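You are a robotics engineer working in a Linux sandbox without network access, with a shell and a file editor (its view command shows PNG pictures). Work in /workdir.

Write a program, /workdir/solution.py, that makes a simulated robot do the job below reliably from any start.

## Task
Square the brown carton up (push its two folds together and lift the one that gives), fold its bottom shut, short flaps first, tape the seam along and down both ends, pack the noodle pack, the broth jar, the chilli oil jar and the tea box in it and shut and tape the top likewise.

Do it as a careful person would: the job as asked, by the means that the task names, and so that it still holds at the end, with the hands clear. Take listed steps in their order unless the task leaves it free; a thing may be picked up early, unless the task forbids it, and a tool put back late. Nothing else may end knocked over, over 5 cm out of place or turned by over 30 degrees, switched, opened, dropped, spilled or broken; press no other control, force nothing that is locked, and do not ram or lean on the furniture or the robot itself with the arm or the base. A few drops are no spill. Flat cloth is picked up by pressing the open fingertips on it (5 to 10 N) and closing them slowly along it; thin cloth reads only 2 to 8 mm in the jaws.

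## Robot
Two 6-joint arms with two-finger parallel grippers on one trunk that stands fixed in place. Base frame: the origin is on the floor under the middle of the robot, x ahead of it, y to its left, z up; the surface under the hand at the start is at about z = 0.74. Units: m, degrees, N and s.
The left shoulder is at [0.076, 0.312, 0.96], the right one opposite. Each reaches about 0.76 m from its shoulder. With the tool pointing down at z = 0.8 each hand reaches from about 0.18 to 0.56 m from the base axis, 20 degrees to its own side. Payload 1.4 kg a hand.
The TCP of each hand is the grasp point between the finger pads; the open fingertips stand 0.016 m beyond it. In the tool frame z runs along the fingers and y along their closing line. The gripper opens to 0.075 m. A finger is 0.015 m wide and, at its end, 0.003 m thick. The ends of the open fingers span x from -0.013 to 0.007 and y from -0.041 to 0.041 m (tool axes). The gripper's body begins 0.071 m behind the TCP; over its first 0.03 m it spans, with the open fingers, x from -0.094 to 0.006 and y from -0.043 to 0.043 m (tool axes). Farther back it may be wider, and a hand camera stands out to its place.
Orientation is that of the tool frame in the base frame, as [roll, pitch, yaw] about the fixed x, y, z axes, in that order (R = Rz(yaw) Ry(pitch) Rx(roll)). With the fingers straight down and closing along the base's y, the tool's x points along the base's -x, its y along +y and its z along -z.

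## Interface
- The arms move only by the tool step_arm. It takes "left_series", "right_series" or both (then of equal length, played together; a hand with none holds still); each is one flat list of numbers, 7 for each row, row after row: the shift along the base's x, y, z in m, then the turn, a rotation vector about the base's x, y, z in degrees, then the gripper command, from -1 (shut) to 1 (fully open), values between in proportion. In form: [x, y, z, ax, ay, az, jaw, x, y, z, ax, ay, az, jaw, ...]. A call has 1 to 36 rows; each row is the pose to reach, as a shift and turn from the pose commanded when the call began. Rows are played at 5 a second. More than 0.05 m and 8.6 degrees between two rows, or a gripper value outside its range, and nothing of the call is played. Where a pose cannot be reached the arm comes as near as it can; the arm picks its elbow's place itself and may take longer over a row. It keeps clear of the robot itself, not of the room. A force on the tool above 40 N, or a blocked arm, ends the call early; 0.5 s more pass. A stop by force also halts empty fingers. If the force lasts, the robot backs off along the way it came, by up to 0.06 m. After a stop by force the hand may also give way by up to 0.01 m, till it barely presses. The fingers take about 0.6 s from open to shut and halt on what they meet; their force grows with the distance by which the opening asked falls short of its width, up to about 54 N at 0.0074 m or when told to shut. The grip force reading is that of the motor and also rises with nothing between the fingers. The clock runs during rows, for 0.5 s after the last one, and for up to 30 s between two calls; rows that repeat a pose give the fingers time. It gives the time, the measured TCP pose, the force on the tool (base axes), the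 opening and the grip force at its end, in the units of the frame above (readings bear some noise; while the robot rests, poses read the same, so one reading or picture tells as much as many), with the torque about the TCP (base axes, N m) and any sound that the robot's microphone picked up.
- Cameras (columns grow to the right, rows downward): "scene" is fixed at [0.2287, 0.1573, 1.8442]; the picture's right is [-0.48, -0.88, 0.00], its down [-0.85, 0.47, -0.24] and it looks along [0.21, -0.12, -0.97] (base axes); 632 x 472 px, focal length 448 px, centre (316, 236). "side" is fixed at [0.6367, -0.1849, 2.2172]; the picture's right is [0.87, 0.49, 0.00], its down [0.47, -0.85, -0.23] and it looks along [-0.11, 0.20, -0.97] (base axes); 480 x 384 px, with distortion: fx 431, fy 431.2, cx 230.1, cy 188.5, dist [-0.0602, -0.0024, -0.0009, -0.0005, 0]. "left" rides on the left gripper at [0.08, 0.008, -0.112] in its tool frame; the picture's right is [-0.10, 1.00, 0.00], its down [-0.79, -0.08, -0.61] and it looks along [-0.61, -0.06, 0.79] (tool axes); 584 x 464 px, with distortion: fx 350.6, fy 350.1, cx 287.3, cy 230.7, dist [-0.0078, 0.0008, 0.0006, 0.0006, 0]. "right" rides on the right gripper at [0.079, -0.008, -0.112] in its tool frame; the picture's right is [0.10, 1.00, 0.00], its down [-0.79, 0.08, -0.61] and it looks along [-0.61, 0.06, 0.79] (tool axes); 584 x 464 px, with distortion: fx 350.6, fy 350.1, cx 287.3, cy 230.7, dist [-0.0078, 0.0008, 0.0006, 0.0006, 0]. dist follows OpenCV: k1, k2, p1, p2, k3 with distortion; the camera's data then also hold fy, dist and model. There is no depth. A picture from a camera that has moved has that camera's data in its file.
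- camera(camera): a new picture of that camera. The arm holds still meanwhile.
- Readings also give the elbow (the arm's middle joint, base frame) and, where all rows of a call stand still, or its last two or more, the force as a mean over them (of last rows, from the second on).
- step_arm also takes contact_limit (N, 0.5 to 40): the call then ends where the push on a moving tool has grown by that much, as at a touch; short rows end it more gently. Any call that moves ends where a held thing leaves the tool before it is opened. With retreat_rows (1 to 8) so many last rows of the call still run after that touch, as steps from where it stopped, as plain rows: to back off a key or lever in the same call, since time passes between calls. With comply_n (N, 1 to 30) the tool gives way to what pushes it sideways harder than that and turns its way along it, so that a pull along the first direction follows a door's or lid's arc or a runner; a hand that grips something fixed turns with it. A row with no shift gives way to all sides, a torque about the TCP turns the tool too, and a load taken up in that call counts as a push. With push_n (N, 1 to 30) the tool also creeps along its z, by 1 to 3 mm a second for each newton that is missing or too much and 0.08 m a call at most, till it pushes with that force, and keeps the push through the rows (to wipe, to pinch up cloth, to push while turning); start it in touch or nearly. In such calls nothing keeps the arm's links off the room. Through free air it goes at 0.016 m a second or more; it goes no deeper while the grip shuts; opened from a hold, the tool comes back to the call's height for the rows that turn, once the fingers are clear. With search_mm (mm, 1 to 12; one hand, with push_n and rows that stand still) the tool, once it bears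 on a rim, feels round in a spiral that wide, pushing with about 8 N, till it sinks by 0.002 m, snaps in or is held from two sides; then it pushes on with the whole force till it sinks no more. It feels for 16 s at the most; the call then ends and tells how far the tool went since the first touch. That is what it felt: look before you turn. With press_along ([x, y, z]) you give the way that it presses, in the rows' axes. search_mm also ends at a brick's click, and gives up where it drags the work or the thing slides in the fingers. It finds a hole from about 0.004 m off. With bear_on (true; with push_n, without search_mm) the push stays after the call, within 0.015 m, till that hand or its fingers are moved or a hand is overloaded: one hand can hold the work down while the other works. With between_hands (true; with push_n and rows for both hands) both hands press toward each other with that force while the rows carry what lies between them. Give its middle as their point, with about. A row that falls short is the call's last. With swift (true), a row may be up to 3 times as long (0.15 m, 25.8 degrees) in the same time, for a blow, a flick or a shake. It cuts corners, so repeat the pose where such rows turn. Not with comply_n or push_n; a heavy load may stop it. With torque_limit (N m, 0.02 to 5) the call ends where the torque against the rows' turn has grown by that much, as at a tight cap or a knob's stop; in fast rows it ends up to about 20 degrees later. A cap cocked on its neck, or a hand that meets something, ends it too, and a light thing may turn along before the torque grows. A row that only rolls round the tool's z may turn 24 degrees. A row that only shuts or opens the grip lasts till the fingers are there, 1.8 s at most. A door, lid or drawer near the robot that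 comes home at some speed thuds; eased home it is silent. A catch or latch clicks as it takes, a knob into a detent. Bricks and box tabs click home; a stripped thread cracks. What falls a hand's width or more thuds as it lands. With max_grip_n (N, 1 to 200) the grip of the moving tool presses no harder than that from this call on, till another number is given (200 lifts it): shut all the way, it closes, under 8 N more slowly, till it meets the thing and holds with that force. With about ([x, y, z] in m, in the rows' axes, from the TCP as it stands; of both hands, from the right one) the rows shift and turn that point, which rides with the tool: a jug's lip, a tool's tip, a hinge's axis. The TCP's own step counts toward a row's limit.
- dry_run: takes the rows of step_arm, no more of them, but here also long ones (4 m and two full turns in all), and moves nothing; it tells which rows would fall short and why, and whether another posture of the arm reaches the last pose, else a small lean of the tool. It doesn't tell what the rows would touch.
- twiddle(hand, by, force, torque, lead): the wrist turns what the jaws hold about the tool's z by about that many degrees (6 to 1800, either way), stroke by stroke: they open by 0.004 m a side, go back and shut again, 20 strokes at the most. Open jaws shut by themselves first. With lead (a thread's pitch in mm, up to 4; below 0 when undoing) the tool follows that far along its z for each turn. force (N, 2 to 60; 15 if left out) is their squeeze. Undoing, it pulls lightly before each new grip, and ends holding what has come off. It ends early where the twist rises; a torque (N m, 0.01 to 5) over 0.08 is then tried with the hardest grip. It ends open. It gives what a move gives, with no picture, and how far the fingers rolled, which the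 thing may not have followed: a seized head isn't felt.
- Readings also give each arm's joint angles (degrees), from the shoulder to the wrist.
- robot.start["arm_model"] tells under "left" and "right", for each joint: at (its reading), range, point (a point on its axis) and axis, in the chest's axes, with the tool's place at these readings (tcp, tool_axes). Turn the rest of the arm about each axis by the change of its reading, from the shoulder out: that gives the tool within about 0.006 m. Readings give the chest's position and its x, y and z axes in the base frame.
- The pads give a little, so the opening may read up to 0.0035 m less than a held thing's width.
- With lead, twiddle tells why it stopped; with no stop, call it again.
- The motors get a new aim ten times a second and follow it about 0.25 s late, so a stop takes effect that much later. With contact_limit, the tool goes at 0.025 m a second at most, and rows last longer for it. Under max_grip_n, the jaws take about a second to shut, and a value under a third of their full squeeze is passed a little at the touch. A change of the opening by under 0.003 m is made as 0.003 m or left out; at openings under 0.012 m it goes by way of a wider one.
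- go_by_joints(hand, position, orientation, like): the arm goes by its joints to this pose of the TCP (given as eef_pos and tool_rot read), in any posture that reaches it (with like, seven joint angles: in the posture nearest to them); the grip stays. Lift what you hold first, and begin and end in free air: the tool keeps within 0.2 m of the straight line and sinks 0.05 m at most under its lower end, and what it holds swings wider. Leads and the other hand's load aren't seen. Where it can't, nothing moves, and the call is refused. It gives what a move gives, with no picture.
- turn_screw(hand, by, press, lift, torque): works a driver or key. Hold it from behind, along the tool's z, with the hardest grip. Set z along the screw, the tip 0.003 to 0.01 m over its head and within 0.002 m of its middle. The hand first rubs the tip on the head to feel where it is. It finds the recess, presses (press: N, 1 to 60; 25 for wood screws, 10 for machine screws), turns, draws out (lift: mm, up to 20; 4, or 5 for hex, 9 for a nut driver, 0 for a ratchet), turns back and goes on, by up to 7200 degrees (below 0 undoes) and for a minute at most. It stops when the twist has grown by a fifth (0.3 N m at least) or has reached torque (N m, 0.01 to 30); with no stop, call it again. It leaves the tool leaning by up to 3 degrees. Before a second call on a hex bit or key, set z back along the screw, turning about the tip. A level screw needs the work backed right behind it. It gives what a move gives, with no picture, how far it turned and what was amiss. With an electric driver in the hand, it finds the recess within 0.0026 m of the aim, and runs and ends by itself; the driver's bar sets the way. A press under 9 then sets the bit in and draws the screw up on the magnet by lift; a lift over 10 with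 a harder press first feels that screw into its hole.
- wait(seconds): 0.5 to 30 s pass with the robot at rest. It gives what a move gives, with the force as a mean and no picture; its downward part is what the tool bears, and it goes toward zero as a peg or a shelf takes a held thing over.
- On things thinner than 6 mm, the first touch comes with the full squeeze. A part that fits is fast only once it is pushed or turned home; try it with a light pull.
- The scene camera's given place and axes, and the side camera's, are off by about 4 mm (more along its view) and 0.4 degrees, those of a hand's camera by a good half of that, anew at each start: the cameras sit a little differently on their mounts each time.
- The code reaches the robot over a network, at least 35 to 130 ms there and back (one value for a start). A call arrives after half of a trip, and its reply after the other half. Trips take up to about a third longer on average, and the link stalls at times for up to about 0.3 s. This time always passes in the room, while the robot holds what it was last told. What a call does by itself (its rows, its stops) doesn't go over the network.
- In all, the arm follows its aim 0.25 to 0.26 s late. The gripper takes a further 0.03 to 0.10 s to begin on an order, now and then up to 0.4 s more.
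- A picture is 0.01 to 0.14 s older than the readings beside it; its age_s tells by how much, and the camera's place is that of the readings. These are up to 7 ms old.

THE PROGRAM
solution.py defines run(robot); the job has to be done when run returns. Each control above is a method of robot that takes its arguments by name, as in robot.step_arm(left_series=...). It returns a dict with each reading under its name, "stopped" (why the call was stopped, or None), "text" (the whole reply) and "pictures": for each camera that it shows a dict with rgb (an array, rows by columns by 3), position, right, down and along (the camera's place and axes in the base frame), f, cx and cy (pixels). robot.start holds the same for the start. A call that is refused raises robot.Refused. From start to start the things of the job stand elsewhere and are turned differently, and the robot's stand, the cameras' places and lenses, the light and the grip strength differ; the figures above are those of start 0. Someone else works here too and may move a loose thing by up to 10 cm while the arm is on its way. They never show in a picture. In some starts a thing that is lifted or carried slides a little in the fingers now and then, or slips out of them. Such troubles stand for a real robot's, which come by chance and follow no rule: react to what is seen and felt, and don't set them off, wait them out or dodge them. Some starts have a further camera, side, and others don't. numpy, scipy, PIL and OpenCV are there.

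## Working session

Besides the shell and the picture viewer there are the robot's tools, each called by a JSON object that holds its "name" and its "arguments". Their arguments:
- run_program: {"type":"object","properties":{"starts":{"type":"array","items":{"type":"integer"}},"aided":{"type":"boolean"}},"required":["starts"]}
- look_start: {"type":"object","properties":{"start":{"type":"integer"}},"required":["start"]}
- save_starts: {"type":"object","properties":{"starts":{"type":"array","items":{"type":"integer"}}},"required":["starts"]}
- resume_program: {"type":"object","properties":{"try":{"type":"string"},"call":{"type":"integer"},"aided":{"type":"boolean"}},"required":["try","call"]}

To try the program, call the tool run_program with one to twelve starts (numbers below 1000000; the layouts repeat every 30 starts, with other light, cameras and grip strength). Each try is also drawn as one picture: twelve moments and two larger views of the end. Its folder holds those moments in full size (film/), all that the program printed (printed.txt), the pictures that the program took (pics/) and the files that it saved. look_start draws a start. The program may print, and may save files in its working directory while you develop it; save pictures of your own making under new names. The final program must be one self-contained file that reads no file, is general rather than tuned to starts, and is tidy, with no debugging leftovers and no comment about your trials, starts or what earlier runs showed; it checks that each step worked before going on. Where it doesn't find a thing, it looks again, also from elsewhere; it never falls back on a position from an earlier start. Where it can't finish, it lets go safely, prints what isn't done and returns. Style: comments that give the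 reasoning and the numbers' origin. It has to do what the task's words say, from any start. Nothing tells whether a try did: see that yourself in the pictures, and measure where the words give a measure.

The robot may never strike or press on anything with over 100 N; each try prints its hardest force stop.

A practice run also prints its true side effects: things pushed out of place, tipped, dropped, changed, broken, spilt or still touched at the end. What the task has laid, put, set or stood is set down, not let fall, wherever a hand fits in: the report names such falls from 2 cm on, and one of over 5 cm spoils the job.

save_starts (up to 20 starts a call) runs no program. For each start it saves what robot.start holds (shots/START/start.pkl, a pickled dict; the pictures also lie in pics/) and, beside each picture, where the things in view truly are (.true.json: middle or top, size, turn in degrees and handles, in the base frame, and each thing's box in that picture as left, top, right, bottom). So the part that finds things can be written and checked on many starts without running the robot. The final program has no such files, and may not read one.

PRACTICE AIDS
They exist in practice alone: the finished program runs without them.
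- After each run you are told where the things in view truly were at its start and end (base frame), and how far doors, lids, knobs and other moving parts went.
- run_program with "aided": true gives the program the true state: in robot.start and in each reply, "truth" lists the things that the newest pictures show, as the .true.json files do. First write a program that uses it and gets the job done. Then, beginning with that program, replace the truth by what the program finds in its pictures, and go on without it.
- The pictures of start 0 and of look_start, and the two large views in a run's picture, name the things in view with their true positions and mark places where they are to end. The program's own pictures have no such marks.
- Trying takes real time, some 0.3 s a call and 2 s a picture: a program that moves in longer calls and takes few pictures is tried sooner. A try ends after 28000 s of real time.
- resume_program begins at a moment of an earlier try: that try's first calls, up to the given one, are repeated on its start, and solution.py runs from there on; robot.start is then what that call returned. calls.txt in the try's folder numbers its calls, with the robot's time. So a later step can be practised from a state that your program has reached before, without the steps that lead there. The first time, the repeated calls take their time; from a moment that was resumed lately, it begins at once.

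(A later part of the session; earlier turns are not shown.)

```bash
cd /workdir && for r in runs/0{6,7,8}*; do f=$r/notes.txt; [ -f $f ] && grep -q "== stood" $f && { echo $r; awk '/== stood/{print prev; p=1; n=0; next} p&&n<7{print; n++} {prev=$0}' $f | sed -E 's/\[[-0-9, ]*\] shear/shear/; s/sup.*//' | cut -c1-130; }; done | head -150
```

```text
runs/075_start2
(157) bottom up shear 89 in [0.346, 0.004, 0.896] -90.0  
[ 0.2 -2.7 -0.8] [ 2.7 -1.   2.5] [ 0.2  2.5 -0.6] [-5.1  2.1  0.6]  89 in [0.347, 0.003, 0.896] -87.0 lb=11 rb=12
[-0.  -2.4 -2.2] [ 2.5 -2.1  4.2] [ 0.3  2.2 -1.9] [0.6 2.7 4.2]  89 in [0.347, 0.003, 0.896] -87.0 lb=25 rb=24
[-0.4 -1.  -2.5] [ 2.7 -3.5  2.9] [ 0.4  1.2 -2.7] [0.5 3.5 3.3]  89 in [0.347, 0.004, 0.896] -87.0 lb=40 rb=38
[-0.6 -0.6 -3.6] [ 3.  -2.1  3.7] [ 0.6  0.8 -4. ] [0.5 2.4 4.1]  89 in [0.347, 0.004, 0.896] -87.0 lb=53 rb=51
[-0.9  0.  -4.2] [ 3.5 -1.9  2.9] [ 0.7  0.1 -4.8] [0.8 2.2 3. ]  89 in [0.347, 0.004, 0.896] -87.0 lb=67 rb=64
[-1.2  1.6 -2.8] [ 0.7 -1.  -1.8] [ 0.2 -1.5 -3.4] [ 1.5  0.1 -2.7]  87 in [0.346, 0.004, 0.896] -87.0 lb=85 rb=83
[-0.9  2.1 -1.2] [-4.4  3.1 -4.4] [-0.1 -1.4 -2.9] [ 1.9 -3.2 -1.4]  87 in [0.346, 0.004, 0.896] -87.0 lb=107 rb=100
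runs/078_start0
(124) bottom up shear 75 in [0.358, 0.036, 0.896] -91.0 bb=-4 
(133) bottom up shear 99 in [0.354, -0.013, 0.896] -95.0 bb=-4 
[ 0.3 -4.  -1.7] [-0.9 -0.4  3.3] [ 0.   2.3 -1. ] [1.3 2.5 4. ]  93 in [0.354, -0.005, 0.896] -98.0 bb=-4 lb=13 rb=14
[ 0.3 -3.5 -2.2] [-0.3 -0.2 -0.4] [ 0.1  1.7 -1.7] [-0.1  1.9  2.2]  94 in [0.354, -0.005, 0.896] -98.0 bb=-4 lb=28 rb=28
[ 0.2 -3.  -2.4] [ 0.3  0.5 -1.2] [ 0.2  1.4 -2.5] [-0.1  1.2  1.8]  94 in [0.354, -0.006, 0.896] -99.0 bb=-4 lb=42 rb=40
[ 0.4 -3.3 -3.5] [-0.1  1.9  0.2] [ 0.7  1.8 -4. ] [-0.4 -0.2  2.7]  94 in [0.354, -0.006, 0.896] -99.0 bb=-4 lb=55 rb=53
[ 0.1 -2.8 -3.5] [ 1.   1.6 -1.6] [ 0.8  1.7 -5.3] [ 0.8 -0.1  2.4]  94 in [0.355, -0.006, 0.896] -98.0 bb=-4 fb=-3 lb=72 rb=66
[ 0.  -2.3 -3.3] [-0.4  2.3 -2.7] [ 0.2  0.5 -4.8] [ 2.  -0.6 -1.1]  93 in [0.355, -0.005, 0.896] -98.0 bb=-5 lb=88 rb=84
runs/078_start1
(175) bottom up shear 85 in [0.349, 0.01, 0.896] -90.0 bb=-3 
(184) bottom up shear 95 in [0.35, -0.004, 0.896] -93.0 bb=-3 
[ 0.2 -2.3 -0.5] [-2.2 -2.1  1.3] [ 0.5  2.  -0.3] [-2.8  2.3  0.8]  91 in [0.349, 0.002, 0.896] -94.0 bb=-3 lb=14 rb=14
[ 0.5 -2.5 -1.9] [-0.8 -1.1  2.7] [ 0.1  0.4 -0.8] [2.1 4.8 4.5]  91 in [0.35, 0.002, 0.896] -94.0 bb=-3 lb=27 rb=29
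[ 0.6 -1.3 -2.1] [-0.9 -2.8  1.1] [-0.2 -0.3 -1.6] [2.5 3.5 4.4]  91 in [0.35, 0.002, 0.896] -94.0 bb=-3 lb=43 rb=40
[ 0.9 -1.  -2.9] [-0.8 -1.3  1.8] [-0.3 -0.8 -2.5] [2.6 3.2 4.7]  91 in [0.35, 0.002, 0.896] -94.0 bb=-3 lb=57 rb=53
[ 1.1 -0.7 -3.8] [-0.4 -0.4  1.7] [-0.7 -1.8 -2.5] [3.  3.3 2.7]  91 in [0.35, 0.002, 0.896] -94.0 bb=-3 lb=70 rb=67
[ 1.1  0.  -3.6] [-0.2  0.4 -0.9] [-0.8 -1.9 -3.4] [2.7 1.4 3.9]  91 in [0.35, 0.002, 0.896] -94.0 bb=-3 lb=88 rb=77
runs/078_start2
(147) bottom up shear 84 in [0.349, 0.015, 0.896] -90.0 bb=-3 
(158) bottom up shear 96 in [0.35, -0.008, 0.896] -94.0 bb=-3 
[-0.  -2.  -0.2] [-1.9 -2.1  0.3] [ 0.5  2.4 -0.8] [-1.7  2.3  2. ]  92 in [0.35, -0.005, 0.896] -95.0 bb=-3 lb=12 rb=12
[ 0.  -1.9 -1.3] [ 0.4 -2.   3.6] [ 0.3  1.3 -1.4] [1.1 3.  3. ]  91 in [0.35, -0.005, 0.896] -95.0 bb=-3 lb=26 rb=27
[-0.1 -1.1 -2.1] [ 1.  -3.1  3.1] [ 0.3  0.8 -2.2] [1.2 2.3 3.1]  91 in [0.351, -0.005, 0.896] -95.0 bb=-3 lb=41 rb=39
[-0.  -1.  -3.7] [ 1.3 -1.6  4.4] [ 0.3  0.3 -3.1] [1.5 2.5 3.3]  91 in [0.351, -0.005, 0.896] -95.0 bb=-3 lb=53 rb=53
[-0.2  0.3 -3.5] [ 1.5 -2.5  0.8] [ 0.5  0.1 -4.2] [1.6 1.7 3.7]  91 in [0.351, -0.005, 0.896] -95.0 bb=-3 lb=70 rb=64
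[-0.5  1.5 -2.4] [ 1.7 -1.3 -1.2] [-0.  -1.6 -3.3] [ 1.6  2.3 -0.1]  91 in [0.351, -0.005, 0.896] -95.0 bb=-3 lb=86 rb=82
runs/078_start3
(104) bottom up shear 73 in [0.361, 0.04, 0.896] -91.0  
(115) bottom up shear 96 in [0.354, -0.006, 0.896] -94.0  
[ 0.1 -2.4 -0.6] [-1.6 -2.1  1.7] [ 0.   2.6 -1.7] [2.3 3.1 6.3]  92 in [0.353, -0.002, 0.896] -96.0 lb=14 rb=13
[ 0.3 -2.5 -1.9] [-0.6 -0.8  2.6] [ 0.2  2.1 -2.3] [-1.   1.   0.8]  92 in [0.353, -0.002, 0.896] -96.0 lb=27 rb=27
[ 0.5 -1.6 -2.4] [-0.8 -2.3  1.4] [ 0.4  1.6 -2.8] [-0.9  0.7  0.6]  92 in [0.353, -0.003, 0.896] -96.0 lb=41 rb=41
[ 0.6 -0.9 -2.8] [-0.4 -1.9  1.2] [ 0.6  1.3 -3.4] [-1.2  0.3  0.7]  92 in [0.353, -0.003, 0.896] -96.0 lb=56 rb=55
[ 0.7 -0.3 -3.1] [ 0.1 -1.   1.2] [ 0.5  0.5 -3.5] [-0.   0.3 -0. ]  92 in [0.354, -0.003, 0.896] -96.0 lb=71 rb=71
[ 0.7  0.5 -2.6] [ 0.2 -0.3 -1. ] [ 0.4 -0.2 -3.1] [-0.3 -0.6 -1.3]  92 in [0.354, -0.003, 0.896] -96.0 lb=88 rb=87
runs/080_start1
(168) bottom up shear 84 in [0.349, 0.014, 0.896] -90.0 bb=-3 
(179) bottom up shear 94 in [0.349, -0.001, 0.896] -93.0 bb=-3 
[-0.  -3.1 -0.7] [-0.6 -0.4  0.9] [ 0.4  2.2 -1.1] [-1.6  3.1  3.7]  91 in [0.349, 0.003, 0.896] -94.0 bb=-3 lb=12 rb=13
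[ 0.  -3.1 -2.1] [ 0.7 -1.2  3. ] [-0.1 -0.2 -0.7] [1.1 4.8 2.2]  91 in [0.349, 0.002, 0.896] -94.0 bb=-3 lb=26 rb=29
[ 0.1 -2.3 -2.8] [ 0.2 -2.   1.9] [-0.1 -0.4 -1.4] [1.1 1.9 3. ]  91 in [0.349, 0.002, 0.896] -94.0 bb=-3 lb=42 rb=40
[ 0.1 -1.3 -3.1] [ 0.2 -2.1  1. ] [-0.1 -0.5 -2.3] [1.3 1.6 3.4]  91 in [0.349, 0.002, 0.896] -94.0 bb=-3 lb=57 rb=52
[ 0.1 -0.3 -3. ] [ 0.4 -1.4  0.1] [-0.1 -0.8 -3.2] [1.3 2.1 3.4]  91 in [0.349, 0.002, 0.896] -94.0 bb=-3 lb=72 rb=65
[ 0.1 -0.1 -3.5] [0.7 0.2 1. ] [-0.3 -1.8 -3. ] [2.  2.2 1.7]  91 in [0.349, 0.002, 0.896] -94.0 bb=-3 lb=85 rb=80
runs/080_start2
(148) bottom up shear 86 in [0.349, 0.012, 0.896] -90.0  
(156) bottom up shear 95 in [0.351, -0.005, 0.896] -95.0  
[-0.1 -2.2 -0.5] [-1.4 -2.4  1.5] [ 0.5  2.3 -0.8] [-1.7  2.4  2.1]  91 in [0.351, -0.004, 0.896] -95.0 lb=12 rb=12
[ 0.1 -2.5 -2. ] [-0.1 -0.8  3.3] [ 0.3  1.3 -1.3] [0.9 2.8 2.7]  91 in [0.351, -0.004, 0.896] -95.0 lb=25 rb=27
[ 0.1 -1.5 -2.5] [ 0.2 -2.8  1.8] [ 0.2  0.6 -1.8] [1.4 2.5 2.7]  91 in [0.351, -0.004, 0.896] -95.0 lb=40 rb=39
[ 0.1 -1.3 -3.8] [ 1.3 -1.2  3.4] [ 0.2  0.5 -2.9] [1.9 1.8 3.5]  91 in [0.352, -0.004, 0.896] -95.0 lb=53 rb=52
[ 0.   0.2 -3.2] [ 0.9 -2.  -0.5] [ 0.3  0.2 -3.9] [2.  1.8 3.5]  91 in [0.352, -0.004, 0.896] -95.0 lb=71 rb=64
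[-0.2  0.9 -2.8] [ 1.5 -0.5 -0. ] [-0.2 -1.4 -3.2] [2.  2.4 0.4]  91 in [0.352, -0.004, 0.896] -95.0 lb=85 rb=81
runs/080_start3
(110) bottom up shear 81 in [0.355, 0.023, 0.896] -90.0  
(121) bottom up shear 97 in [0.353, -0.007, 0.896] -95.0  
[ 0.  -2.4 -0.2] [-1.7 -1.3  0.1] [ 0.7  3.4 -1.5] [-1.1  1.4  3.1]  92 in [0.354, -0.003, 0.896] -96.0 lb=13 rb=13
[ 0.  -2.6 -1.8] [ 1.4 -1.6  4.3] [ 0.3  2.  -1.6] [1.  2.2 1. ]  92 in [0.354, -0.003, 0.896] -96.0 lb=26 rb=28
[ 0.  -1.8 -2.7] [ 1.1 -2.8  3.2] [ 0.2  1.5 -2.1] [0.7 1.2 1.2]  92 in [0.354, -0.003, 0.896] -96.0 lb=40 rb=41
[ 0.1 -1.1 -3.7] [ 1.1 -2.5  3.1] [ 0.2  1.  -2.5] [0.7 0.8 1.1]  92 in [0.354, -0.003, 0.896] -96.0 lb=54 rb=55
[-0.1  0.3 -3.3] [ 1.1 -2.7  0.5] [ 0.2  0.8 -3.1] [0.8 0.3 1.4]  92 in [0.354, -0.003, 0.896] -96.0 lb=71 rb=68
[-0.1  1.3 -2.9] [ 0.7 -1.5  0.3] [ 0.   0.3 -3.2] [ 0.5 -0.2 -0. ]  92 in [0.354, -0.003, 0.896] -96.0 lb=85 rb=84
runs/080_start5
(128) bottom up shear 82 in [0.354, 0.016, 0.896] -90.0  
(137) bottom up shear 94 in [0.351, -0.006, 0.896] -93.0  
[-0.1 -2.  -0.8] [-0.7 -3.4  3.5] [ 0.1  3.  -0.8] [0.5 0.7 1.6]  91 in [0.351, -0.004, 0.896] -94.0 lb=13 rb=13
[-0.  -2.2 -1.9] [ 0.5 -0.2  2. ] [-0.   1.9 -1.7] [1.4 3.4 3.7]  91 in [0.352, -0.004, 0.896] -94.0 lb=25 rb=28
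[-0.2 -0.7 -1.5] [ 0.5 -2.6 -0. ] [-0.2  1.  -2.2] [1.3 3.1 3. ]  91 in [0.352, -0.004, 0.896] -94.0 lb=41 rb=41
[-0.1 -1.  -2.6] [ 0.8 -0.   2.4] [-0.1  0.3 -3. ] [1.  2.6 3. ]  91 in [0.352, -0.004, 0.896] -94.0 lb=53 rb=55
[-0.3 -0.1 -2.5] [ 0.9 -1.   0. ] [-0.3 -0.6 -3.1] [1.1 2.3 1.9]  91 in [0.352, -0.004, 0.896] -94.0 lb=70 rb=68
[-0.3  0.2 -2.4] [0.8 0.3 0. ] [-0.5 -1.6 -2.8] [1.3 1.7 0.9]  91 in [0.352, -0.004, 0.896] -94.0 lb=85 rb=83
runs/081_start14
(147) bottom up shear 83 in [0.347, 0.013, 0.896] -91.0  
(157) bottom up shear 98 in [0.347, -0.011, 0.896] -95.0  
(165) bottom up shear 80 in [0.346, 0.009, 0.896] -86.0  
[ 0.8 -2.8 -1.3] [ 1.4 -1.7  3.8] [-0.2  1.1 -0.5] [-4.7  5.5  3. ]  66 in [0.339, 0.027, 0.896] -63.0 lb=6 rb=6
[0.2 0.2 0.9] [-2.1 -1.8 -4.4] [0.1 0.4 0.5] [-3.2 -0.4 -3.8]  52 in [0.326, 0.037, 0.896] -45.0 lb=3 rb=4
[ 1.  -1.1  0.2] [-3.8  2.7 -1.3] [-0.3  1.5 -0.7] [ 4.3 -2.   2.9]  42 in [0.313, 0.046, 0.896] -36.0 bb=-4
[ 0.9 -1.1 -0.6] [ 1.7 -1.8  2.4] [-0.6  1.5 -2.9] [5.  3.4 7.7]  35 in [0.291, 0.049, 0.896] -26.0 bb=-4
[ 1.6 -2.4 -4.7] [ 2.8 -4.1 10.4] [-0.4  2.9 -7.9] [ 7.6  1.8 14.8]  30 in [0.29, 0.053, 0.896] -25.0 bb=-4
runs/081_start20
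(158) bottom up shear 84 in [0.344, 0.021, 0.896] -89.0  
(168) bottom up shear 95 in [0.344, -0.001, 0.896] -92.0  
[ 0.2 -2.6 -0.8] [-1.6 -1.7  1.8] [ 0.6  3.4 -1.6] [-1.2  1.8  3.6]  92 in [0.344, 0.0, 0.896] -93.0 lb=12 rb=13
[-0.  -2.6 -2.2] [ 2.1 -1.6  4. ] [ 0.1  1.2 -1.6] [1.5 4.  2.4]  92 in [0.345, 0.0, 0.896] -93.0 lb=25 rb=28
[-0.3 -1.2 -2.4] [ 2.1 -3.4  2. ] [ 0.   0.8 -2.2] [1.3 1.2 1.7]  92 in [0.345, 0.0, 0.896] -93.0 lb=41 rb=40
[-0.5 -0.9 -3.5] [ 2.4 -1.5  3.2] [-0.   0.6 -2.8] [1.3 0.7 1.6]  92 in [0.345, 0.0, 0.896] -93.0 lb=54 rb=54
[-0.7 -0.1 -3.8] [ 2.3 -1.6  1.7] [-0.1  0.3 -3.3] [1.3 0.6 1.5]  92 in [0.345, 0.0, 0.896] -93.0 lb=69 rb=68
[-1.1  1.2 -2.8] [ 2.4 -0.8 -1.1] [-0.3 -0.5 -3. ] [ 0.7  0.3 -0.1]  92 in [0.345, 0.0, 0.896] -93.0 lb=86 rb=83
runs/081_start22
(180) bottom up shear 74 in [0.356, 0.048, 0.896] -89.0  
(189) bottom up shear 95 in [0.351, -0.003, 0.896] -94.0  
[-0.1 -3.5 -1.5] [-0.  -0.5  3.1] [ 0.6  3.1 -1.3] [-0.9  1.7  3.1]  92 in [0.35, 0.0, 0.896] -96.0 lb=13 rb=13
[ 0.1 -3.7 -2.6] [-0.2  0.6  0.8] [ 0.   1.8 -1.5] [2.3 2.2 1.8]  92 in [0.35, 0.0, 0.896] -96.0 lb=27 rb=26
[ 0.1 -3.  -2.8] [-0.2 -0.2 -0.6] [-0.3  0.9 -1.7] [2.1 1.7 1.5]  92 in [0.351, 0.0, 0.896] -96.0 lb=43 rb=39
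[ 0.1 -2.7 -3.5] [ 0.2  0.9 -0. ] [-0.3  1.  -2.8] [1.8 0.7 2.9]  92 in [0.351, 0.0, 0.896] -96.0 lb=58 rb=51
[ 0.1 -2.5 -3.7] [ 0.2  2.2 -1.5] [-0.5  0.3 -3.2] [2.1 1.6 2. ]  92 in [0.351, 0.0, 0.896] -96.0 lb=75 rb=65
[-0.1 -2.3 -3.5] [ 0.4  3.9 -2.9] [-0.9 -0.7 -2.9] [2.1 1.4 0.6]  92 in [0.351, 0.0, 0.896] -96.0 lb=93 rb=81
runs/081_start28
(136) bottom up shear 82 in [0.348, 0.018, 0.896] -90.0  
(145) bottom up shear 95 in [0.352, -0.004, 0.896] -94.0  
[-0.  -2.3 -0.3] [-1.4 -1.7  0.6] [ 0.9  3.4 -2.1] [-1.1  2.7  5.4]  91 in [0.352, -0.001, 0.896] -96.0 lb=12 rb=13
[ 0.2 -2.7 -1.9] [-0.6 -0.9  3.3] [-0.1  0.2 -1.5] [2.8 5.  2.3]  92 in [0.352, -0.002, 0.896] -96.0 lb=26 rb=30
[ 0.4 -1.8 -2.6] [-0.7 -2.7  2.1] [-0.2  0.4 -2.2] [1.7 0.  2. ]  92 in [0.352, -0.003, 0.896] -96.0 lb=43 rb=40
[ 0.6 -1.3 -3.5] [-0.2 -1.6  2.3] [-0.2  0.9 -3.1] [ 1.5 -0.9  1.8]  92 in [0.352, -0.003, 0.896] -96.0 lb=57 rb=53
[ 0.6 -0.6 -3.9] [ 0.6 -0.8  1. ] [-0.1  1.2 -4.3] [ 1.5 -0.8  2.2]  92 in [0.353, -0.003, 0.896] -96.0 lb=74 rb=66
[ 0.4  0.3 -3. ] [ 0.8  0.7 -2.2] [-0.6 -0.1 -3.5] [ 1.3 -0.1 -1.3]  92 in [0.353, -0.003, 0.896] -96.0 lb=92 rb=83
```

```bash
cd /workdir && for r in runs/081_start28 runs/081_start22 runs/081_start20; do f=$r/notes.txt; echo $r; awk '/== shorts/{p=1} /== longs/{p=0} p' $f | sed -E 's/sup.*//; s/ +/ /g; s/\[ /[/g' | cut -c1-170 | head -64; done
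```

```text
runs/081_start28
== shorts call 164 t=346 cpu=23
(166) bottom up [353, 3, -96, 90, 0, 91, -1, 92, 0, 0, 0, 0] shear 91 in [0.353, -0.002, 0.896] -96.0 lb=98 rb=99 
 (176) STOP stopped in row 6 (left hand): the held thing left the tool; the commanded pose is now the measured one
(179) bottom up [485, -42, -37, 90, 0, 91, -1, 92, 0, 0, 0, 0] shear 87 in [0.484, -0.037, 0.896] -36.0 lb=98 rb=99 
(189) bottom up [483, -44, -31, 90, 0, 91, -1, 92, 0, 0, 0, 0] shear 87 in [0.482, -0.041, 0.896] -30.0 lb=98 rb=99 
[-2.8 -3.1 0.5] [-2.9 -2.4 -6. ] [1.6 3.5 0.1] [0.9 -0.7 -3.2] 87 in [0.481, -0.044, 0.897] -29.0 fb=13 lb=98 rb=99
[-3.2 -4.4 1.3] [3. 8.3 -6.1] [2.6 4.9 -1.1] [-2.9 -3.8 -2.3] 87 in [0.487, -0.034, 0.902] -29.0 fb=14 lb=98 rb=99
[-4. -6.2 2.2] [2.7 7.5 -5.8] [3.8 7. -1.8] [-3.2 -4.4 -3.7] 87 in [0.487, -0.034, 0.902] -30.0 fb=15 lb=98 rb=99
[-4.8 -7.4 3.4] [0.4 3.3 -5. ] [3.7 7.5 -1.4] [0. -1.4 -4.4] 87 in [0.486, -0.037, 0.9] -30.0 fb=28 lb=98 rb=99
[-5. -7.1 4.3] [-0.8 0.8 -4.3] [3.2 6.8 -1.3] [-3.2 -2.6 -7.8] 87 in [0.484, -0.038, 0.896] -30.0 fb=44 lb=98 rb=99
[-5. -6.9 5. ] [-1.3 0.6 -3.7] [3.7 7.6 -2.9] [-4. -4. -2.8] 87 in [0.484, -0.038, 0.896] -30.0 fb=52 lb=98 rb=99
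18:4/4 20:6/6 23:8/8 36:9/8 55:10/8 62:10/9
[-2.4 -4.5 -1.1] [-0.7 0.7 0. ] [1.7 2.6 -1.1] [-11.2 -4.5 -18. ] 87 in [0.482, -0.042, 0.897] -30.0 bb=10 fb=28 lb=98 rb=99
[-3. -5.3 -1.5] [2.1 1.4 -0.5] [2.4 3.2 0.7] [-11.1 -4.9 -16.3] 87 in [0.482, -0.043, 0.896] -31.0 bb=11 fb=28 lb=98 rb=99
[-3.8 -5.9 -1.6] [1.9 0.5 -0.8] [2.9 3.5 2.8] [-8.5 -4.2 -13.9] 87 in [0.482, -0.044, 0.896] -31.0 bb=13 fb=31 lb=98 rb=99
[-4.5 -6. -1.9] [-0.6 -1.6 -1.8] [5.5 7. 1.3] [-0.3 -3.7 1. ] 87 in [0.48, -0.05, 0.896] -29.0 bb=14 fb=35 lb=98 rb=99
[-3.2 -4.7 -2.8] [-10.3 -5.4 -3.6] [4.7 7.1 -0.8] [15.4 3.9 20.8] 87 in [0.472, -0.07, 0.896] -22.0 bb=10 fb=52 lb=98 rb=99
[0.8 -0.9 -2. ] [-34.9 -17.2 -15.1] [3.1 4.5 -2.7] [15.3 13.6 29.2] 87 in [0.452, -0.112, 0.896] -11.0 fb=25 lb=98 rb=98
4:5/3 5:6/4 10:7/5 23:8/9 54:6/9 87:2/6
[-0.1 0.1 0.7] [0.5 2.9 -5.3] 87 in [0.439, -0.103, 0.898] -10.0 fb=25 lb=98 rb=98
[0.3 0.3 -0.2] [0.5 1.9 4.1] 87 in [0.439, -0.103, 0.898] -10.0 fb=25 lb=98 rb=98
[0.6 0.7 -0.6] [-1. -1.3 -0.2] 87 in [0.439, -0.103, 0.898] -10.0 fb=25 lb=98 rb=98
[-0. 0.3 -0.3] [2.8 0. -0.7] 87 in [0.439, -0.104, 0.897] -10.0 fb=24 lb=98 rb=98
50:1 61:0 75:1 90:0
(218) bottom up [483, -44, -31, 90, 0, 91, -1, 92, 0, 0, 0, 0] shear 87 in [0.438, -0.105, 0.896] -10.0 fb=23 lb=98 rb=98
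(221) bottom up [437, -105, -12, 90, 50, 95, 55, 98, 0, 0, 0, 0] shear 88 in [0.433, -0.104, 0.896] -12.0 fb=21 lb=98 rb=98 
runs/081_start22
== shorts call 208 t=428 cpu=36
(210) bottom up [352, -2, -96, 90, 0, 95, 0, 90, 0, 0, 0, 0] shear 92 in [0.35, 0.0, 0.896] -96.0 lb=99 rb=99 
 (220) STOP stopped in row 6 (left hand): the held thing left the tool; the commanded pose is now the measured one
(223) bottom up [487, -40, -38, 90, 0, 95, 0, 90, 0, 0, 0, 0] shear 88 in [0.483, -0.035, 0.896] -37.0 lb=99 rb=99 
(233) bottom up [487, -43, -31, 90, 0, 95, 0, 90, 0, 0, 0, 0] shear 87 in [0.481, -0.038, 0.896] -30.0 lb=99 rb=99 
[-2.7 -3.1 0.4] [-2.7 -2.6 -5.5] [1.9 3.9 -0.6] [2.5 -0.2 0.3] 87 in [0.48, -0.04, 0.897] -29.0 fb=16 lb=99 rb=99
[-2.9 -2.1 1.8] [-2.2 -2.1 -5.4] [1.7 4.1 -1.9] [2.8 -0.3 3.1] 87 in [0.48, -0.04, 0.897] -29.0 fb=31 lb=99 rb=99
[-3. -1.3 3. ] [-2.5 -1.6 -5.2] [1.3 3.8 -2.7] [1.8 0. 1. ] 87 in [0.48, -0.039, 0.896] -29.0 fb=45 lb=99 rb=99
[-3. -0.6 4.2] [-2.4 -1.1 -5.2] [1. 3.5 -3.6] [1.5 -0.2 1.5] 87 in [0.48, -0.039, 0.896] -29.0 fb=59 lb=99 rb=99
18:4/4 34:4/5 50:4/5 62:5/5
[-2.4 -4. -0.4] [-2.6 -0.3 -3.5] [2.7 3.8 -4.2] [-3. -0.3 -2.2] 87 in [0.476, -0.041, 0.896] -29.0 bb=8 fb=38 lb=99 rb=99
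[-2.3 -5.6 -1.8] [3.4 7.5 0.4] [3.7 4.9 -4.7] [-3. -1.9 -2.6] 87 in [0.476, -0.043, 0.896] -29.0 bb=10 fb=39 ft=3 lb=99 rb=99
[-2.6 -7.6 -3.1] [3.7 5.6 1.5] [5. 6.7 -5.8] [-2.6 -2.6 -3.3] 87 in [0.476, -0.045, 0.896] -29.0 bb=13 fb=41 ft=4 lb=99 rb=99
[-3.1 -9. -4.5] [3.2 1.9 2.1] [6.5 8.8 -7. ] [-2.4 -3.3 -3.8] 87 in [0.476, -0.047, 0.896] -30.0 bb=19 fb=43 ft=4 lb=99 rb=99
[-3.2 -7.7 -4.9] [0.2 -3.3 -0.3] [7.2 9.8 -7.3] [-2.3 -3.1 -3.8] 87 in [0.476, -0.047, 0.896] -30.0 bb=37 fb=44 ft=4 lb=99 rb=99
[-3.4 -5.6 -4.9] [0.1 -3.9 -2.9] [7.6 10.4 -7.3] [-2.1 -2.2 -3.6] 87 in [0.477, -0.046, 0.896] -30.0 bb=60 fb=44 ft=3 lb=99 rb=99
[-3.4 -4.7 -5.6] [2.4 0.1 0.4] [7.8 10.7 -7. ] [-1.6 -1.8 -3.6] 87 in [0.477, -0.046, 0.896] -30.0 bb=76 fb=44 ft=3 lb=99 rb=99
[-3.3 -4.1 -6.6] [3.4 1.9 1.5] [7.3 10.2 -6.2] [-1. -0.6 -3.4] 87 in [0.478, -0.045, 0.896] -30.0 bb=91 fb=44 lb=99 rb=99
[-2.2 -4.2 -9.1] [4.1 3.2 6.9] [6.8 9.7 -5.4] [-0.7 -0.5 -3.1] 87 in [0.478, -0.045, 0.896] -30.0 bb=91 bt=3 fb=43 lb=99 rb=99
[-2. -5.7 -12. ] [3.3 2.8 6.2] [7.3 10.4 -5.4] [-0.6 0.2 -2.6] 87 in [0.478, -0.044, 0.896] -30.0 bb=91 bt=3 fb=43 lb=99 rb=99
[-1.3 -6.3 -13.2] [3.3 2.6 6.1] [7.8 11.2 -5.3] [-0.5 0.4 -2.4] 87 in [0.478, -0.044, 0.896] -30.0 bb=91 bt=3 fb=43 lb=99 rb=99
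[-0.8 -6.5 -13.1] [4.2 3.5 6.1] [7.8 11.4 -4.9] [1. 2.3 -0.3] 87 in [0.478, -0.044, 0.896] -30.0 bb=91 bt=4 fb=43 lb=99 rb=99
[-0.4 -6.7 -13. ] [4.3 3.3 6.2] [7.1 10.6 -4. ] [3. 5.1 2.6] 87 in [0.478, -0.044, 0.896] -30.0 bb=91 bt=4 fb=44 lb=99 rb=99
15:5/6 18:6/8 21:9/10 28:11/13 41:10/14 58:8/15 70:8/15 82:8/14 82:10/13 83:13/14 83:15/15 84:15/15 84:15/13
[2.5 1.2 -1.3] [-9.8 5.5 -2. ] 90 in [0.478, -0.043, 0.896] -30.0 bb=91 bt=4 fb=46 lb=99 rb=99
[4.2 0.9 -2.7] [-10.9 4.9 1.6] 93 in [0.486, -0.043, 0.896] -30.0 bb=91 bt=6 fb=55 lb=99 rb=99
[4.9 0.2 -4.1] [-5.1 4.3 3.3] 93 in [0.486, -0.043, 0.896] -30.0 bb=91 bt=6 fb=67 lb=99 rb=99
[3.6 -1.2 -3.7] [4.6 2.2 -0.3] 93 in [0.485, -0.043, 0.896] -30.0 bb=91 bt=6 fb=81 lb=99 rb=99
[2.5 -1.7 -4. ] [7.3 -0.4 3.1] 93 in [0.485, -0.044, 0.896] -30.0 bb=91 bt=6 fb=85 lb=99 rb=99
45:3 57:5 68:6 83:5 87:5
(266) bottom up [487, -43, -31, 90, 0, 95, 0, 90, 0, 0, 0, 0] shear 93 in [0.484, -0.045, 0.896] -30.0 bb=91 bt=4 fb=91 lb=99 rb=99
(269) bottom up [479, -49, -30, 90, 57, 93, 55, 91, 0, 0, 0, 0] shear 93 in [0.482, -0.046, 0.896] -30.0 bb=53 fb=53 lb=99 rb=99 
runs/081_start20
== shorts call 187 t=408 cpu=31
(189) bottom up [348, 4, -92, 90, -1, 91, -2, 92, 0, 0, 0, 0] shear 91 in [0.344, 0.001, 0.896] -93.0 lb=98 rb=99 
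(199) bottom up [492, -53, -27, 90, -1, 91, -2, 92, 0, 0, 0, 0] shear 87 in [0.481, -0.046, 0.896] -26.0 lb=98 rb=99 
[-2.3 -3.3 0.5] [-4.5 -2.6 -6.5] [2.2 5.1 -1.1] [2.1 -2.2 0.1] 87 in [0.48, -0.049, 0.897] -25.0 fb=15 lb=98 rb=99
[-2.4 -3.1 1.7] [-1.5 1.7 -6.3] [1.5 5.2 -2. ] [4.2 -2.5 0.2] 87 in [0.483, -0.045, 0.898] -25.0 fb=27 lb=98 rb=99
[-2.4 -2.9 2.8] [-1.6 1.7 -6. ] [1. 5.1 -2.5] [1.3 -2.5 -2.2] 87 in [0.482, -0.044, 0.896] -25.0 fb=40 lb=98 rb=99
[-2.5 -2.9 3.8] [-1.3 1.9 -5.6] [1.3 6. -4.2] [0.2 -4. 0.6] 87 in [0.482, -0.044, 0.896] -25.0 fb=51 lb=98 rb=99
[-2.5 -2.8 4.8] [-1.1 1.7 -5.3] [0.7 5.7 -5. ] [0.9 -2.5 -1.5] 87 in [0.482, -0.044, 0.896] -25.0 fb=59 lb=98 rb=99
17:4/6 30:4/6 44:5/6 55:5/7 62:6/8
[-2.2 -4.4 -0.6] [-1.6 0.5 -2.8] [2.7 4. -3.5] [-7.1 -1.4 -7.2] 87 in [0.477, -0.046, 0.897] -26.0 bb=10 fb=34 lb=98 rb=99
[-2. -5.7 -1.7] [2.1 6.9 -1.4] [3.6 4.5 -3.2] [-6.8 -1.7 -7.1] 87 in [0.477, -0.047, 0.896] -26.0 bb=12 fb=34 lb=98 rb=99
[-2.3 -7.4 -2.6] [2. 5. -0.7] [4.9 5.9 -3.3] [-6.3 -2.2 -7.1] 87 in [0.477, -0.048, 0.896] -26.0 bb=16 fb=36 lb=98 rb=99
[-2.7 -8.3 -3.3] [0.1 0.3 -1.2] [6.3 7.3 -3.4] [-5.6 -2.6 -7.2] 87 in [0.478, -0.049, 0.896] -26.0 bb=25 fb=38 lb=98 rb=99
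[-2.9 -6.2 -3.4] [-1.6 -5.1 -3.3] [6.8 7.9 -2.9] [-4.8 -2.9 -7. ] 87 in [0.478, -0.049, 0.896] -26.0 bb=44 fb=38 lb=98 rb=99
[-2.8 -5.3 -4.2] [0.7 -0.8 -0.3] [6.5 7.8 -2.3] [-0.1 -1.5 -2.9] 88 in [0.48, -0.049, 0.896] -26.0 bb=58 fb=38 lb=98 rb=99
[-2.7 -4. -4.5] [-0.7 -2.2 -1.5] [5.5 7. -1.5] [2.5 -0.6 -0.9] 88 in [0.481, -0.05, 0.896] -26.0 bb=75 fb=38 lb=98 rb=99
[-1.7 -2.3 -5.1] [-4.8 -6.9 -0.4] [3.9 5.8 -0.8] [6.3 1.2 3.6] 89 in [0.482, -0.049, 0.896] -26.0 bb=91 fb=37 lb=98 rb=99
10:5/6 13:6/7 17:8/8 27:9/10 44:8/11 57:7/10 74:7/9 89:6/7
[1.7 1.3 -1.3] [-4.7 4.7 -0.2] 90 in [0.478, -0.042, 0.896] -26.0 bb=91 bt=4 fb=41 lb=98 rb=99
[3.2 1.2 -3.2] [-7.9 4.5 4.8] 90 in [0.479, -0.04, 0.896] -26.0 bb=91 bt=6 fb=50 lb=98 rb=99
[4.2 1.2 -5.2] [-5.6 2.6 5. ] 90 in [0.481, -0.039, 0.896] -26.0 bb=91 bt=7 fb=60 lb=98 rb=99
[4.2 0.1 -5.8] [-2.5 2.6 1. ] 91 in [0.481, -0.039, 0.896] -26.0 bb=91 bt=7 fb=77 lb=98 rb=99
[3.6 -0.8 -6. ] [1.4 -0.1 0. ] 91 in [0.481, -0.039, 0.896] -26.0 bb=91 bt=7 fb=91 lb=98 rb=99
46:2 56:5 65:7 78:7 90:7
(227) bottom up [492, -53, -27, 90, -1, 91, -2, 92, 0, 0, 0, 0] shear 91 in [0.481, -0.039, 0.896] -26.0 bb=91 bt=7 fb=91 lb=98 rb=99
(230) bottom up [486, -49, -26, 90, 50, 91, 54, 92, 0, 0, 0, 0] shear 91 bb=54 fb=53 lb=98 rb=99 
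```

```bash
cd /workdir && for r in runs/07[5-9]* runs/08*; do f=$r/notes.txt; [ -f $f ] && grep -q "== shorts" $f && { echo $r; awk '/== shorts/{p=1} /== longs/{p=0} p' $f | grep -E "^[0-9]+:|^\(" | sed -E 's/\[[-0-9, ]*\] shear/shear/; s/sup.*//; s/ in \[.*\]//' | cut -c1-150 | head -12; }; done; grep -n -i "hinge\|CARD" src/c_shapes.py | head -20
```

```text
runs/075_start2
(180) bottom up shear 87 -87.0 lb=106 rb=106 
(189) bottom up shear 87 -37.0 lb=104 rb=105 
20:4/4 21:5/6 24:8/8 41:9/8 57:9/8
5:5/3 7:6/4 11:7/6 25:8/7 35:9/8 52:8/9 70:7/9 85:6/8
45:3 55:5 62:8 72:10 88:9
(218) bottom up shear 93 -31.0 bb=91 bt=9 fb=91 lb=98 rb=98
(221) bottom up shear 90 -31.0 bb=53 fb=53 lb=98 rb=98 
runs/078_start0
(154) bottom up shear 93 -98.0 bb=-5 lb=100 rb=100 
(163) bottom up shear 87 -37.0 bb=-4 lb=99 rb=99 
16:4/5 31:4/5 46:5/5 58:5/6
13:5/6 16:6/6 21:7/8 28:8/9 39:8/10 55:7/10 70:7/10 85:7/9
45:3 54:6 65:7 78:7 91:6
(193) bottom up shear 93 -39.0 bb=91 bt=8 fb=91 lb=99 rb=99
(196) bottom up shear 92 -38.0 bb=53 fb=53 lb=99 rb=99 
runs/078_start1
(205) bottom up shear 91 -94.0 bb=-3 lb=99 rb=99 
(212) bottom up shear 87 -38.0 bb=-3 lb=99 rb=99 
21:4/4 39:4/4 53:5/5 63:6/5
17:5/5 21:6/5 25:8/7 28:9/8 39:10/10 58:8/10 77:6/8 87:6/6
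45:2 56:4 65:6 77:7 88:7
(240) bottom up shear 93 -39.0 bb=91 bt=7 fb=91 lb=99 rb=99
(243) bottom up shear 91 -38.0 bb=53 fb=53 lb=98 rb=99 
runs/078_start2
(179) bottom up shear 91 -95.0 bb=-3 lb=98 rb=99 
(186) bottom up shear 87 -38.0 bb=-3 lb=98 rb=99 
19:4/5 17:6/7 21:9/8 39:10/8 57:9/8
6:5/4 7:6/3 10:6/5 24:7/7 34:8/9 42:9/10 58:9/11 76:8/12 88:7/11
44:3 55:5 63:8 73:9 90:9
(217) bottom up shear 93 -30.0 bb=90 bt=9 fb=91 lb=98 rb=98
(220) bottom up shear 92 -30.0 bb=53 fb=53 lb=98 rb=98 
runs/078_start3
(136) bottom up shear 92 -96.0 lb=99 rb=99 
(143) bottom up shear 87 -37.0 lb=99 rb=99 
17:4/5 34:4/5 48:5/6 63:5/6
14:4/5 17:6/6 20:7/7 28:8/8 40:8/9 55:7/9 73:6/8 87:5/7
45:3 56:5 66:6 78:6 89:6
(173) bottom up shear 93 -37.0 bb=91 bt=6 fb=91 lb=99 rb=99
(176) bottom up shear 91 -37.0 bb=53 fb=53 lb=99 rb=99 
runs/080_start1
(202) bottom up shear 91 -94.0 bb=-3 lb=98 rb=99 
(213) bottom up shear 87 -30.0 bb=-3 lb=98 rb=99 
20:4/3 36:4/3 49:4/4 60:4/5
20:5/5 24:6/4 30:8/4 36:9/5 48:8/5 65:8/6 80:7/6
48:4 53:6 61:8 70:9 79:10 88:10
(245) bottom up shear 93 -30.0 bb=91 bt=3 fb=91 ft=4 lb=98 rb=99
(248) bottom up shear 91 -26.0 bb=53 fb=53 lb=98 rb=99 
runs/080_start2
(177) bottom up shear 91 -95.0 lb=98 rb=99 
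(185) bottom up shear 87 -30.0 lb=98 rb=99 
20:4/5 26:5/6 33:6/7 45:7/7 56:8/7
5:5/3 7:6/3 11:7/5 25:7/7 34:8/8 48:8/9 64:8/9 78:8/9 88:8/9
44:4 55:6 64:8 75:9 90:9
(217) bottom up shear 93 -22.0 bb=90 bt=6 fb=91 lb=98 rb=99
(220) bottom up shear 92 -22.0 bb=53 fb=53 lb=98 rb=99 
runs/080_start3
(142) bottom up shear 92 -96.0 lb=99 rb=99 
(149) bottom up shear 87 -28.0 lb=99 rb=99 
16:4/6 31:4/5 46:5/5 58:6/7
13:5/5 17:6/5 24:7/6 36:7/6 49:7/6 60:7/7 75:6/6 88:7/5
46:3 56:5 65:7 79:7 89:7
(178) bottom up shear 93 -27.0 bb=91 bt=4 fb=91 lb=99 rb=99
(181) bottom up shear 92 -26.0 bb=53 fb=53 lb=99 rb=99 
runs/080_start5
(158) bottom up shear 91 -94.0 lb=99 rb=100 
(165) bottom up shear 87 -27.0 bb=-3 lb=99 rb=100 
16:4/4 32:4/4 46:4/5 59:5/6
16:5/5 21:6/5 25:8/5 35:10/6 47:10/6 62:10/6 85:6/6
46:2 56:5 66:7 78:7 88:7
(192) bottom up shear 93 -25.0 bb=91 bt=6 fb=91 lb=99 rb=99
(195) bottom up shear 92 -25.0 bb=53 fb=53 lb=99 rb=99 
runs/081_start20
(189) bottom up shear 91 -93.0 lb=98 rb=99 
(199) bottom up shear 87 -26.0 lb=98 rb=99 
17:4/6 30:4/6 44:5/6 55:5/7 62:6/8
10:5/6 13:6/7 17:8/8 27:9/10 44:8/11 57:7/10 74:7/9 89:6/7
46:2 56:5 65:7 78:7 90:7
(227) bottom up shear 91 -26.0 bb=91 bt=7 fb=91 lb=98 rb=99
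(230) bottom up shear 91 bb=54 fb=53 lb=98 rb=99 
runs/081_start22
(210) bottom up shear 92 -96.0 lb=99 rb=99 
(223) bottom up shear 88 -37.0 lb=99 rb=99 
(233) bottom up shear 87 -30.0 lb=99 rb=99 
18:4/4 34:4/5 50:4/5 62:5/5
15:5/6 18:6/8 21:9/10 28:11/13 41:10/14 58:8/15 70:8/15 82:8/14 82:10/13 83:13/14 83:15/15 84:15/15 84:15/13
45:3 57:5 68:6 83:5 87:5
(266) bottom up shear 93 -30.0 bb=91 bt=4 fb=91 lb=99 rb=99
(269) bottom up shear 93 -30.0 bb=53 fb=53 lb=99 rb=99 
runs/081_start28
(166) bottom up shear 91 -96.0 lb=98 rb=99 
(179) bottom up shear 87 -36.0 lb=98 rb=99 
(189) bottom up shear 87 -30.0 lb=98 rb=99 
18:4/4 20:6/6 23:8/8 36:9/8 55:10/8 62:10/9
4:5/3 5:6/4 10:7/5 23:8/9 54:6/9 87:2/6
50:1 61:0 75:1 90:0
(218) bottom up shear 87 -10.0 fb=23 lb=98 rb=98
(221) bottom up shear 88 -12.0 fb=21 lb=98 rb=98 
73:COLOUR = dict(table=(0, 0, -0.15), card=(0.24, 0.32, -0.3), cream=(0.12, 0.16, 0.2),
160:LONG, SHORT, FLAP, CARD = 0.22, 0.14, 0.07, 0.004
161:HINGE = (0.0455, 0.0415)            # of a long and a short flap, from the middle of the walls
177:        self.colours = ['card'] * 12
185:        walls = [(-SHORT / 2 * up - CARD / 2 * Z, X, Z), (LONG / 2 * X - CARD / 2 * inward, up, inward),
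186:                 (SHORT / 2 * up + CARD / 2 * Z, X, -Z), (-LONG / 2 * X + CARD / 2 * inward, up, -inward)]
189:            length, hinge = (LONG, SHORT)[i % 2], HINGE[i % 2]
190:            parts.append(slab(middle, length * along, 2 * hinge * Y, CARD * inside))
193:                parts.append(slab(middle + hinge * end + FLAP / 2 * out, (length - 0.006) * along,
194:                                  FLAP * out, CARD * cross(along, out)))
```

```bash
cd /workdir && ls runs/081_start28 | grep -v "^c0" ; ls runs/081_start28 | grep -E "^c0(1[6-9]|2[0-2])"; cat src/d_vision.py | sed -n 1,400p | grep -n "class Fit" ; sed -n '/^class Fit/,/^def search/p' src/d_vision.py
```

```text
calls.txt
ck_clear.pkl
ck_longs.pkl
ck_shorts.pkl
ck_square.pkl
ck_stood.pkl
ck_survey.pkl
film
film.png
log.pkl
notes.txt
pics
printed.txt
solution.py
c0163_side.jpg
c0164_right.jpg
c0165_side.jpg
c0166_right.jpg
c0178_side.jpg
c0179_right.jpg
c0188_side.jpg
c0189_right.jpg
c0220_side.jpg
c0221_scene.jpg
c0222_side.jpg
c0223_scene.jpg
312:class Fit:
class Fit:
    """A thing's state fitted to the edges in some views, and how far to trust it."""

    def __init__(self, thing, views, state, spread, sag=0.003, reaches=(0.016, 0.008, 0.004, 0.003)):
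        free, eyes, views = np.flatnonzero(spread), [v.eye for v in views], [copy.copy(v) for v in views]
        # What calibration leaves shifts a whole picture: 2 pixels on a hand, half of one if fixed.
        # A hand may also be lower than it seems, which from a low angle looks like a greater distance.
        drift = np.array([(2, 2, sag) if v.camera.hand else (0.5, 0.5, 0) for v in views])
        x = np.zeros(len(free) + drift.size)

        def changed(x):
            new = state.copy()
            new[free] += x[:len(free)] * spread[free]
            return new

        def drifts(x):
            return x[len(free):].reshape(-1, 3) * drift

        def misses(x):
            corners = np.vstack(thing.parts(changed(x)))
            return np.concatenate([v.misses(m, corners, (eye - d[2] * Z, v.axes)) + m[0][:, 3:5] @ d[:2]
                                   for v, eye, m, d in zip(views, eyes, matches, drifts(x))]) / noise
        for reach in reaches:
            for v, eye, d in zip(views, eyes, drifts(x)):
                v.eye = eye - d[2] * Z
            matches = [v.match(thing, changed(x), reach) for v in views]
            noise = np.concatenate([np.full(len(m[0]), max(0.7, reach * v.scale(thing.pose(state)[0]) / 5))
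                                    for v, m in zip(views, matches)])
            x, covariance = robust_fit([(misses, np.arange(len(x)))], x)
        self.state, self.matches, self.sag = changed(x), matches, drifts(x)[0, 2]
        self.doubt = np.zeros(len(state))
        self.doubt[free] = np.sqrt(np.diag(covariance))[:len(free)] * spread[free]
        self.count = int((abs(misses(x)) < 2).sum())
        self.support = self.count / max(1, sum(m[2] for m in matches))

    @property
    def good(self):
        """Half of the outline in view lies on edges, and that fixes the place to a few mm."""
        return self.support > 0.5 and self.count >= 15 and self.doubt[:2].max() < 4 and self.doubt[2] < 6


def calibrate(carton, views):
    """Fit the arms' and cameras' errors so that all views agree on the flat carton.

    Gives the share of the outline that fits in each view.
    """
    cameras = list({v.camera.name: v.camera for v in views}.values())
    # The unknowns: the carton's pose, the cameras' errors, and for each view the joints' play.
    spreads = [vec(20, 20, 3)] + [c.spread for c in cameras]
    spreads += [vec(1, 1, 1, 0.2, 0.2, 0.2) * (1 if v.camera.hand else 0.01) for v in views]
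    slots = np.split(np.arange(sum(map(len, spreads))), np.cumsum([len(s) for s in spreads])[:-1])
    spread, first = np.concatenate(spreads), carton.state.copy()

    def unpack(x, k):
        x, view = x * spread, views[k]
        eye, axes = view.camera.pose(view.q, x[slots[1 + cameras.index(view.camera)]])
        play = x[slots[1 + len(cameras) + k]]
        return np.r_[first[:3] + x[:3], first[3:]], (eye + play[:3] / 1000, turn(play[3:]) @ axes)

    def block_of(k, noise):
        def misses(x):
            state, pose = unpack(x, k)
            corners = placed([shape], level(state / 1000), Rz(state[2]))[0]
            return views[k].misses(matches[k], corners, pose) / noise
        return misses, np.r_[slots[0], slots[1 + cameras.index(views[k].camera)], slots[1 + len(cameras) + k]]
    shape = np.vstack(carton.parts(np.r_[0, 0, 0, first[3:]]))
    # At first each view has the carton some cm off, so it is matched where that view sees it.
    matches = []
    for view in views:
        _, state = search(carton, [view], first, 0.07, first[2] + np.arange(-8, 9, 4))
        matches.append(Fit(carton, [view], state, np.r_[30, 30, 5, np.zeros(9)], 0, (0.02, 0.012)).matches[0])
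    x = np.zeros(len(spread))
    for noise, reach in ((30, 0), (6, 0), (2, 0.008), (1, 0.004), (0.5, 0.003), (0.5, 0.003)):
        x, _ = robust_fit([block_of(k, noise) for k in range(len(views))], x, 2)
        for k, view in enumerate(views):
            carton.state, (view.eye, view.axes) = unpack(x, k)
            if reach:
                matches[k] = view.match(carton, carton.state, reach)
    for camera, slot in zip(cameras, slots[1:]):
        camera.error[:] = (x * spread)[slot]
    return np.array([(abs(block_of(k, 1.5)[0](x)) < 1).sum() / max(1, m[2]) for k, m in enumerate(matches)])
```

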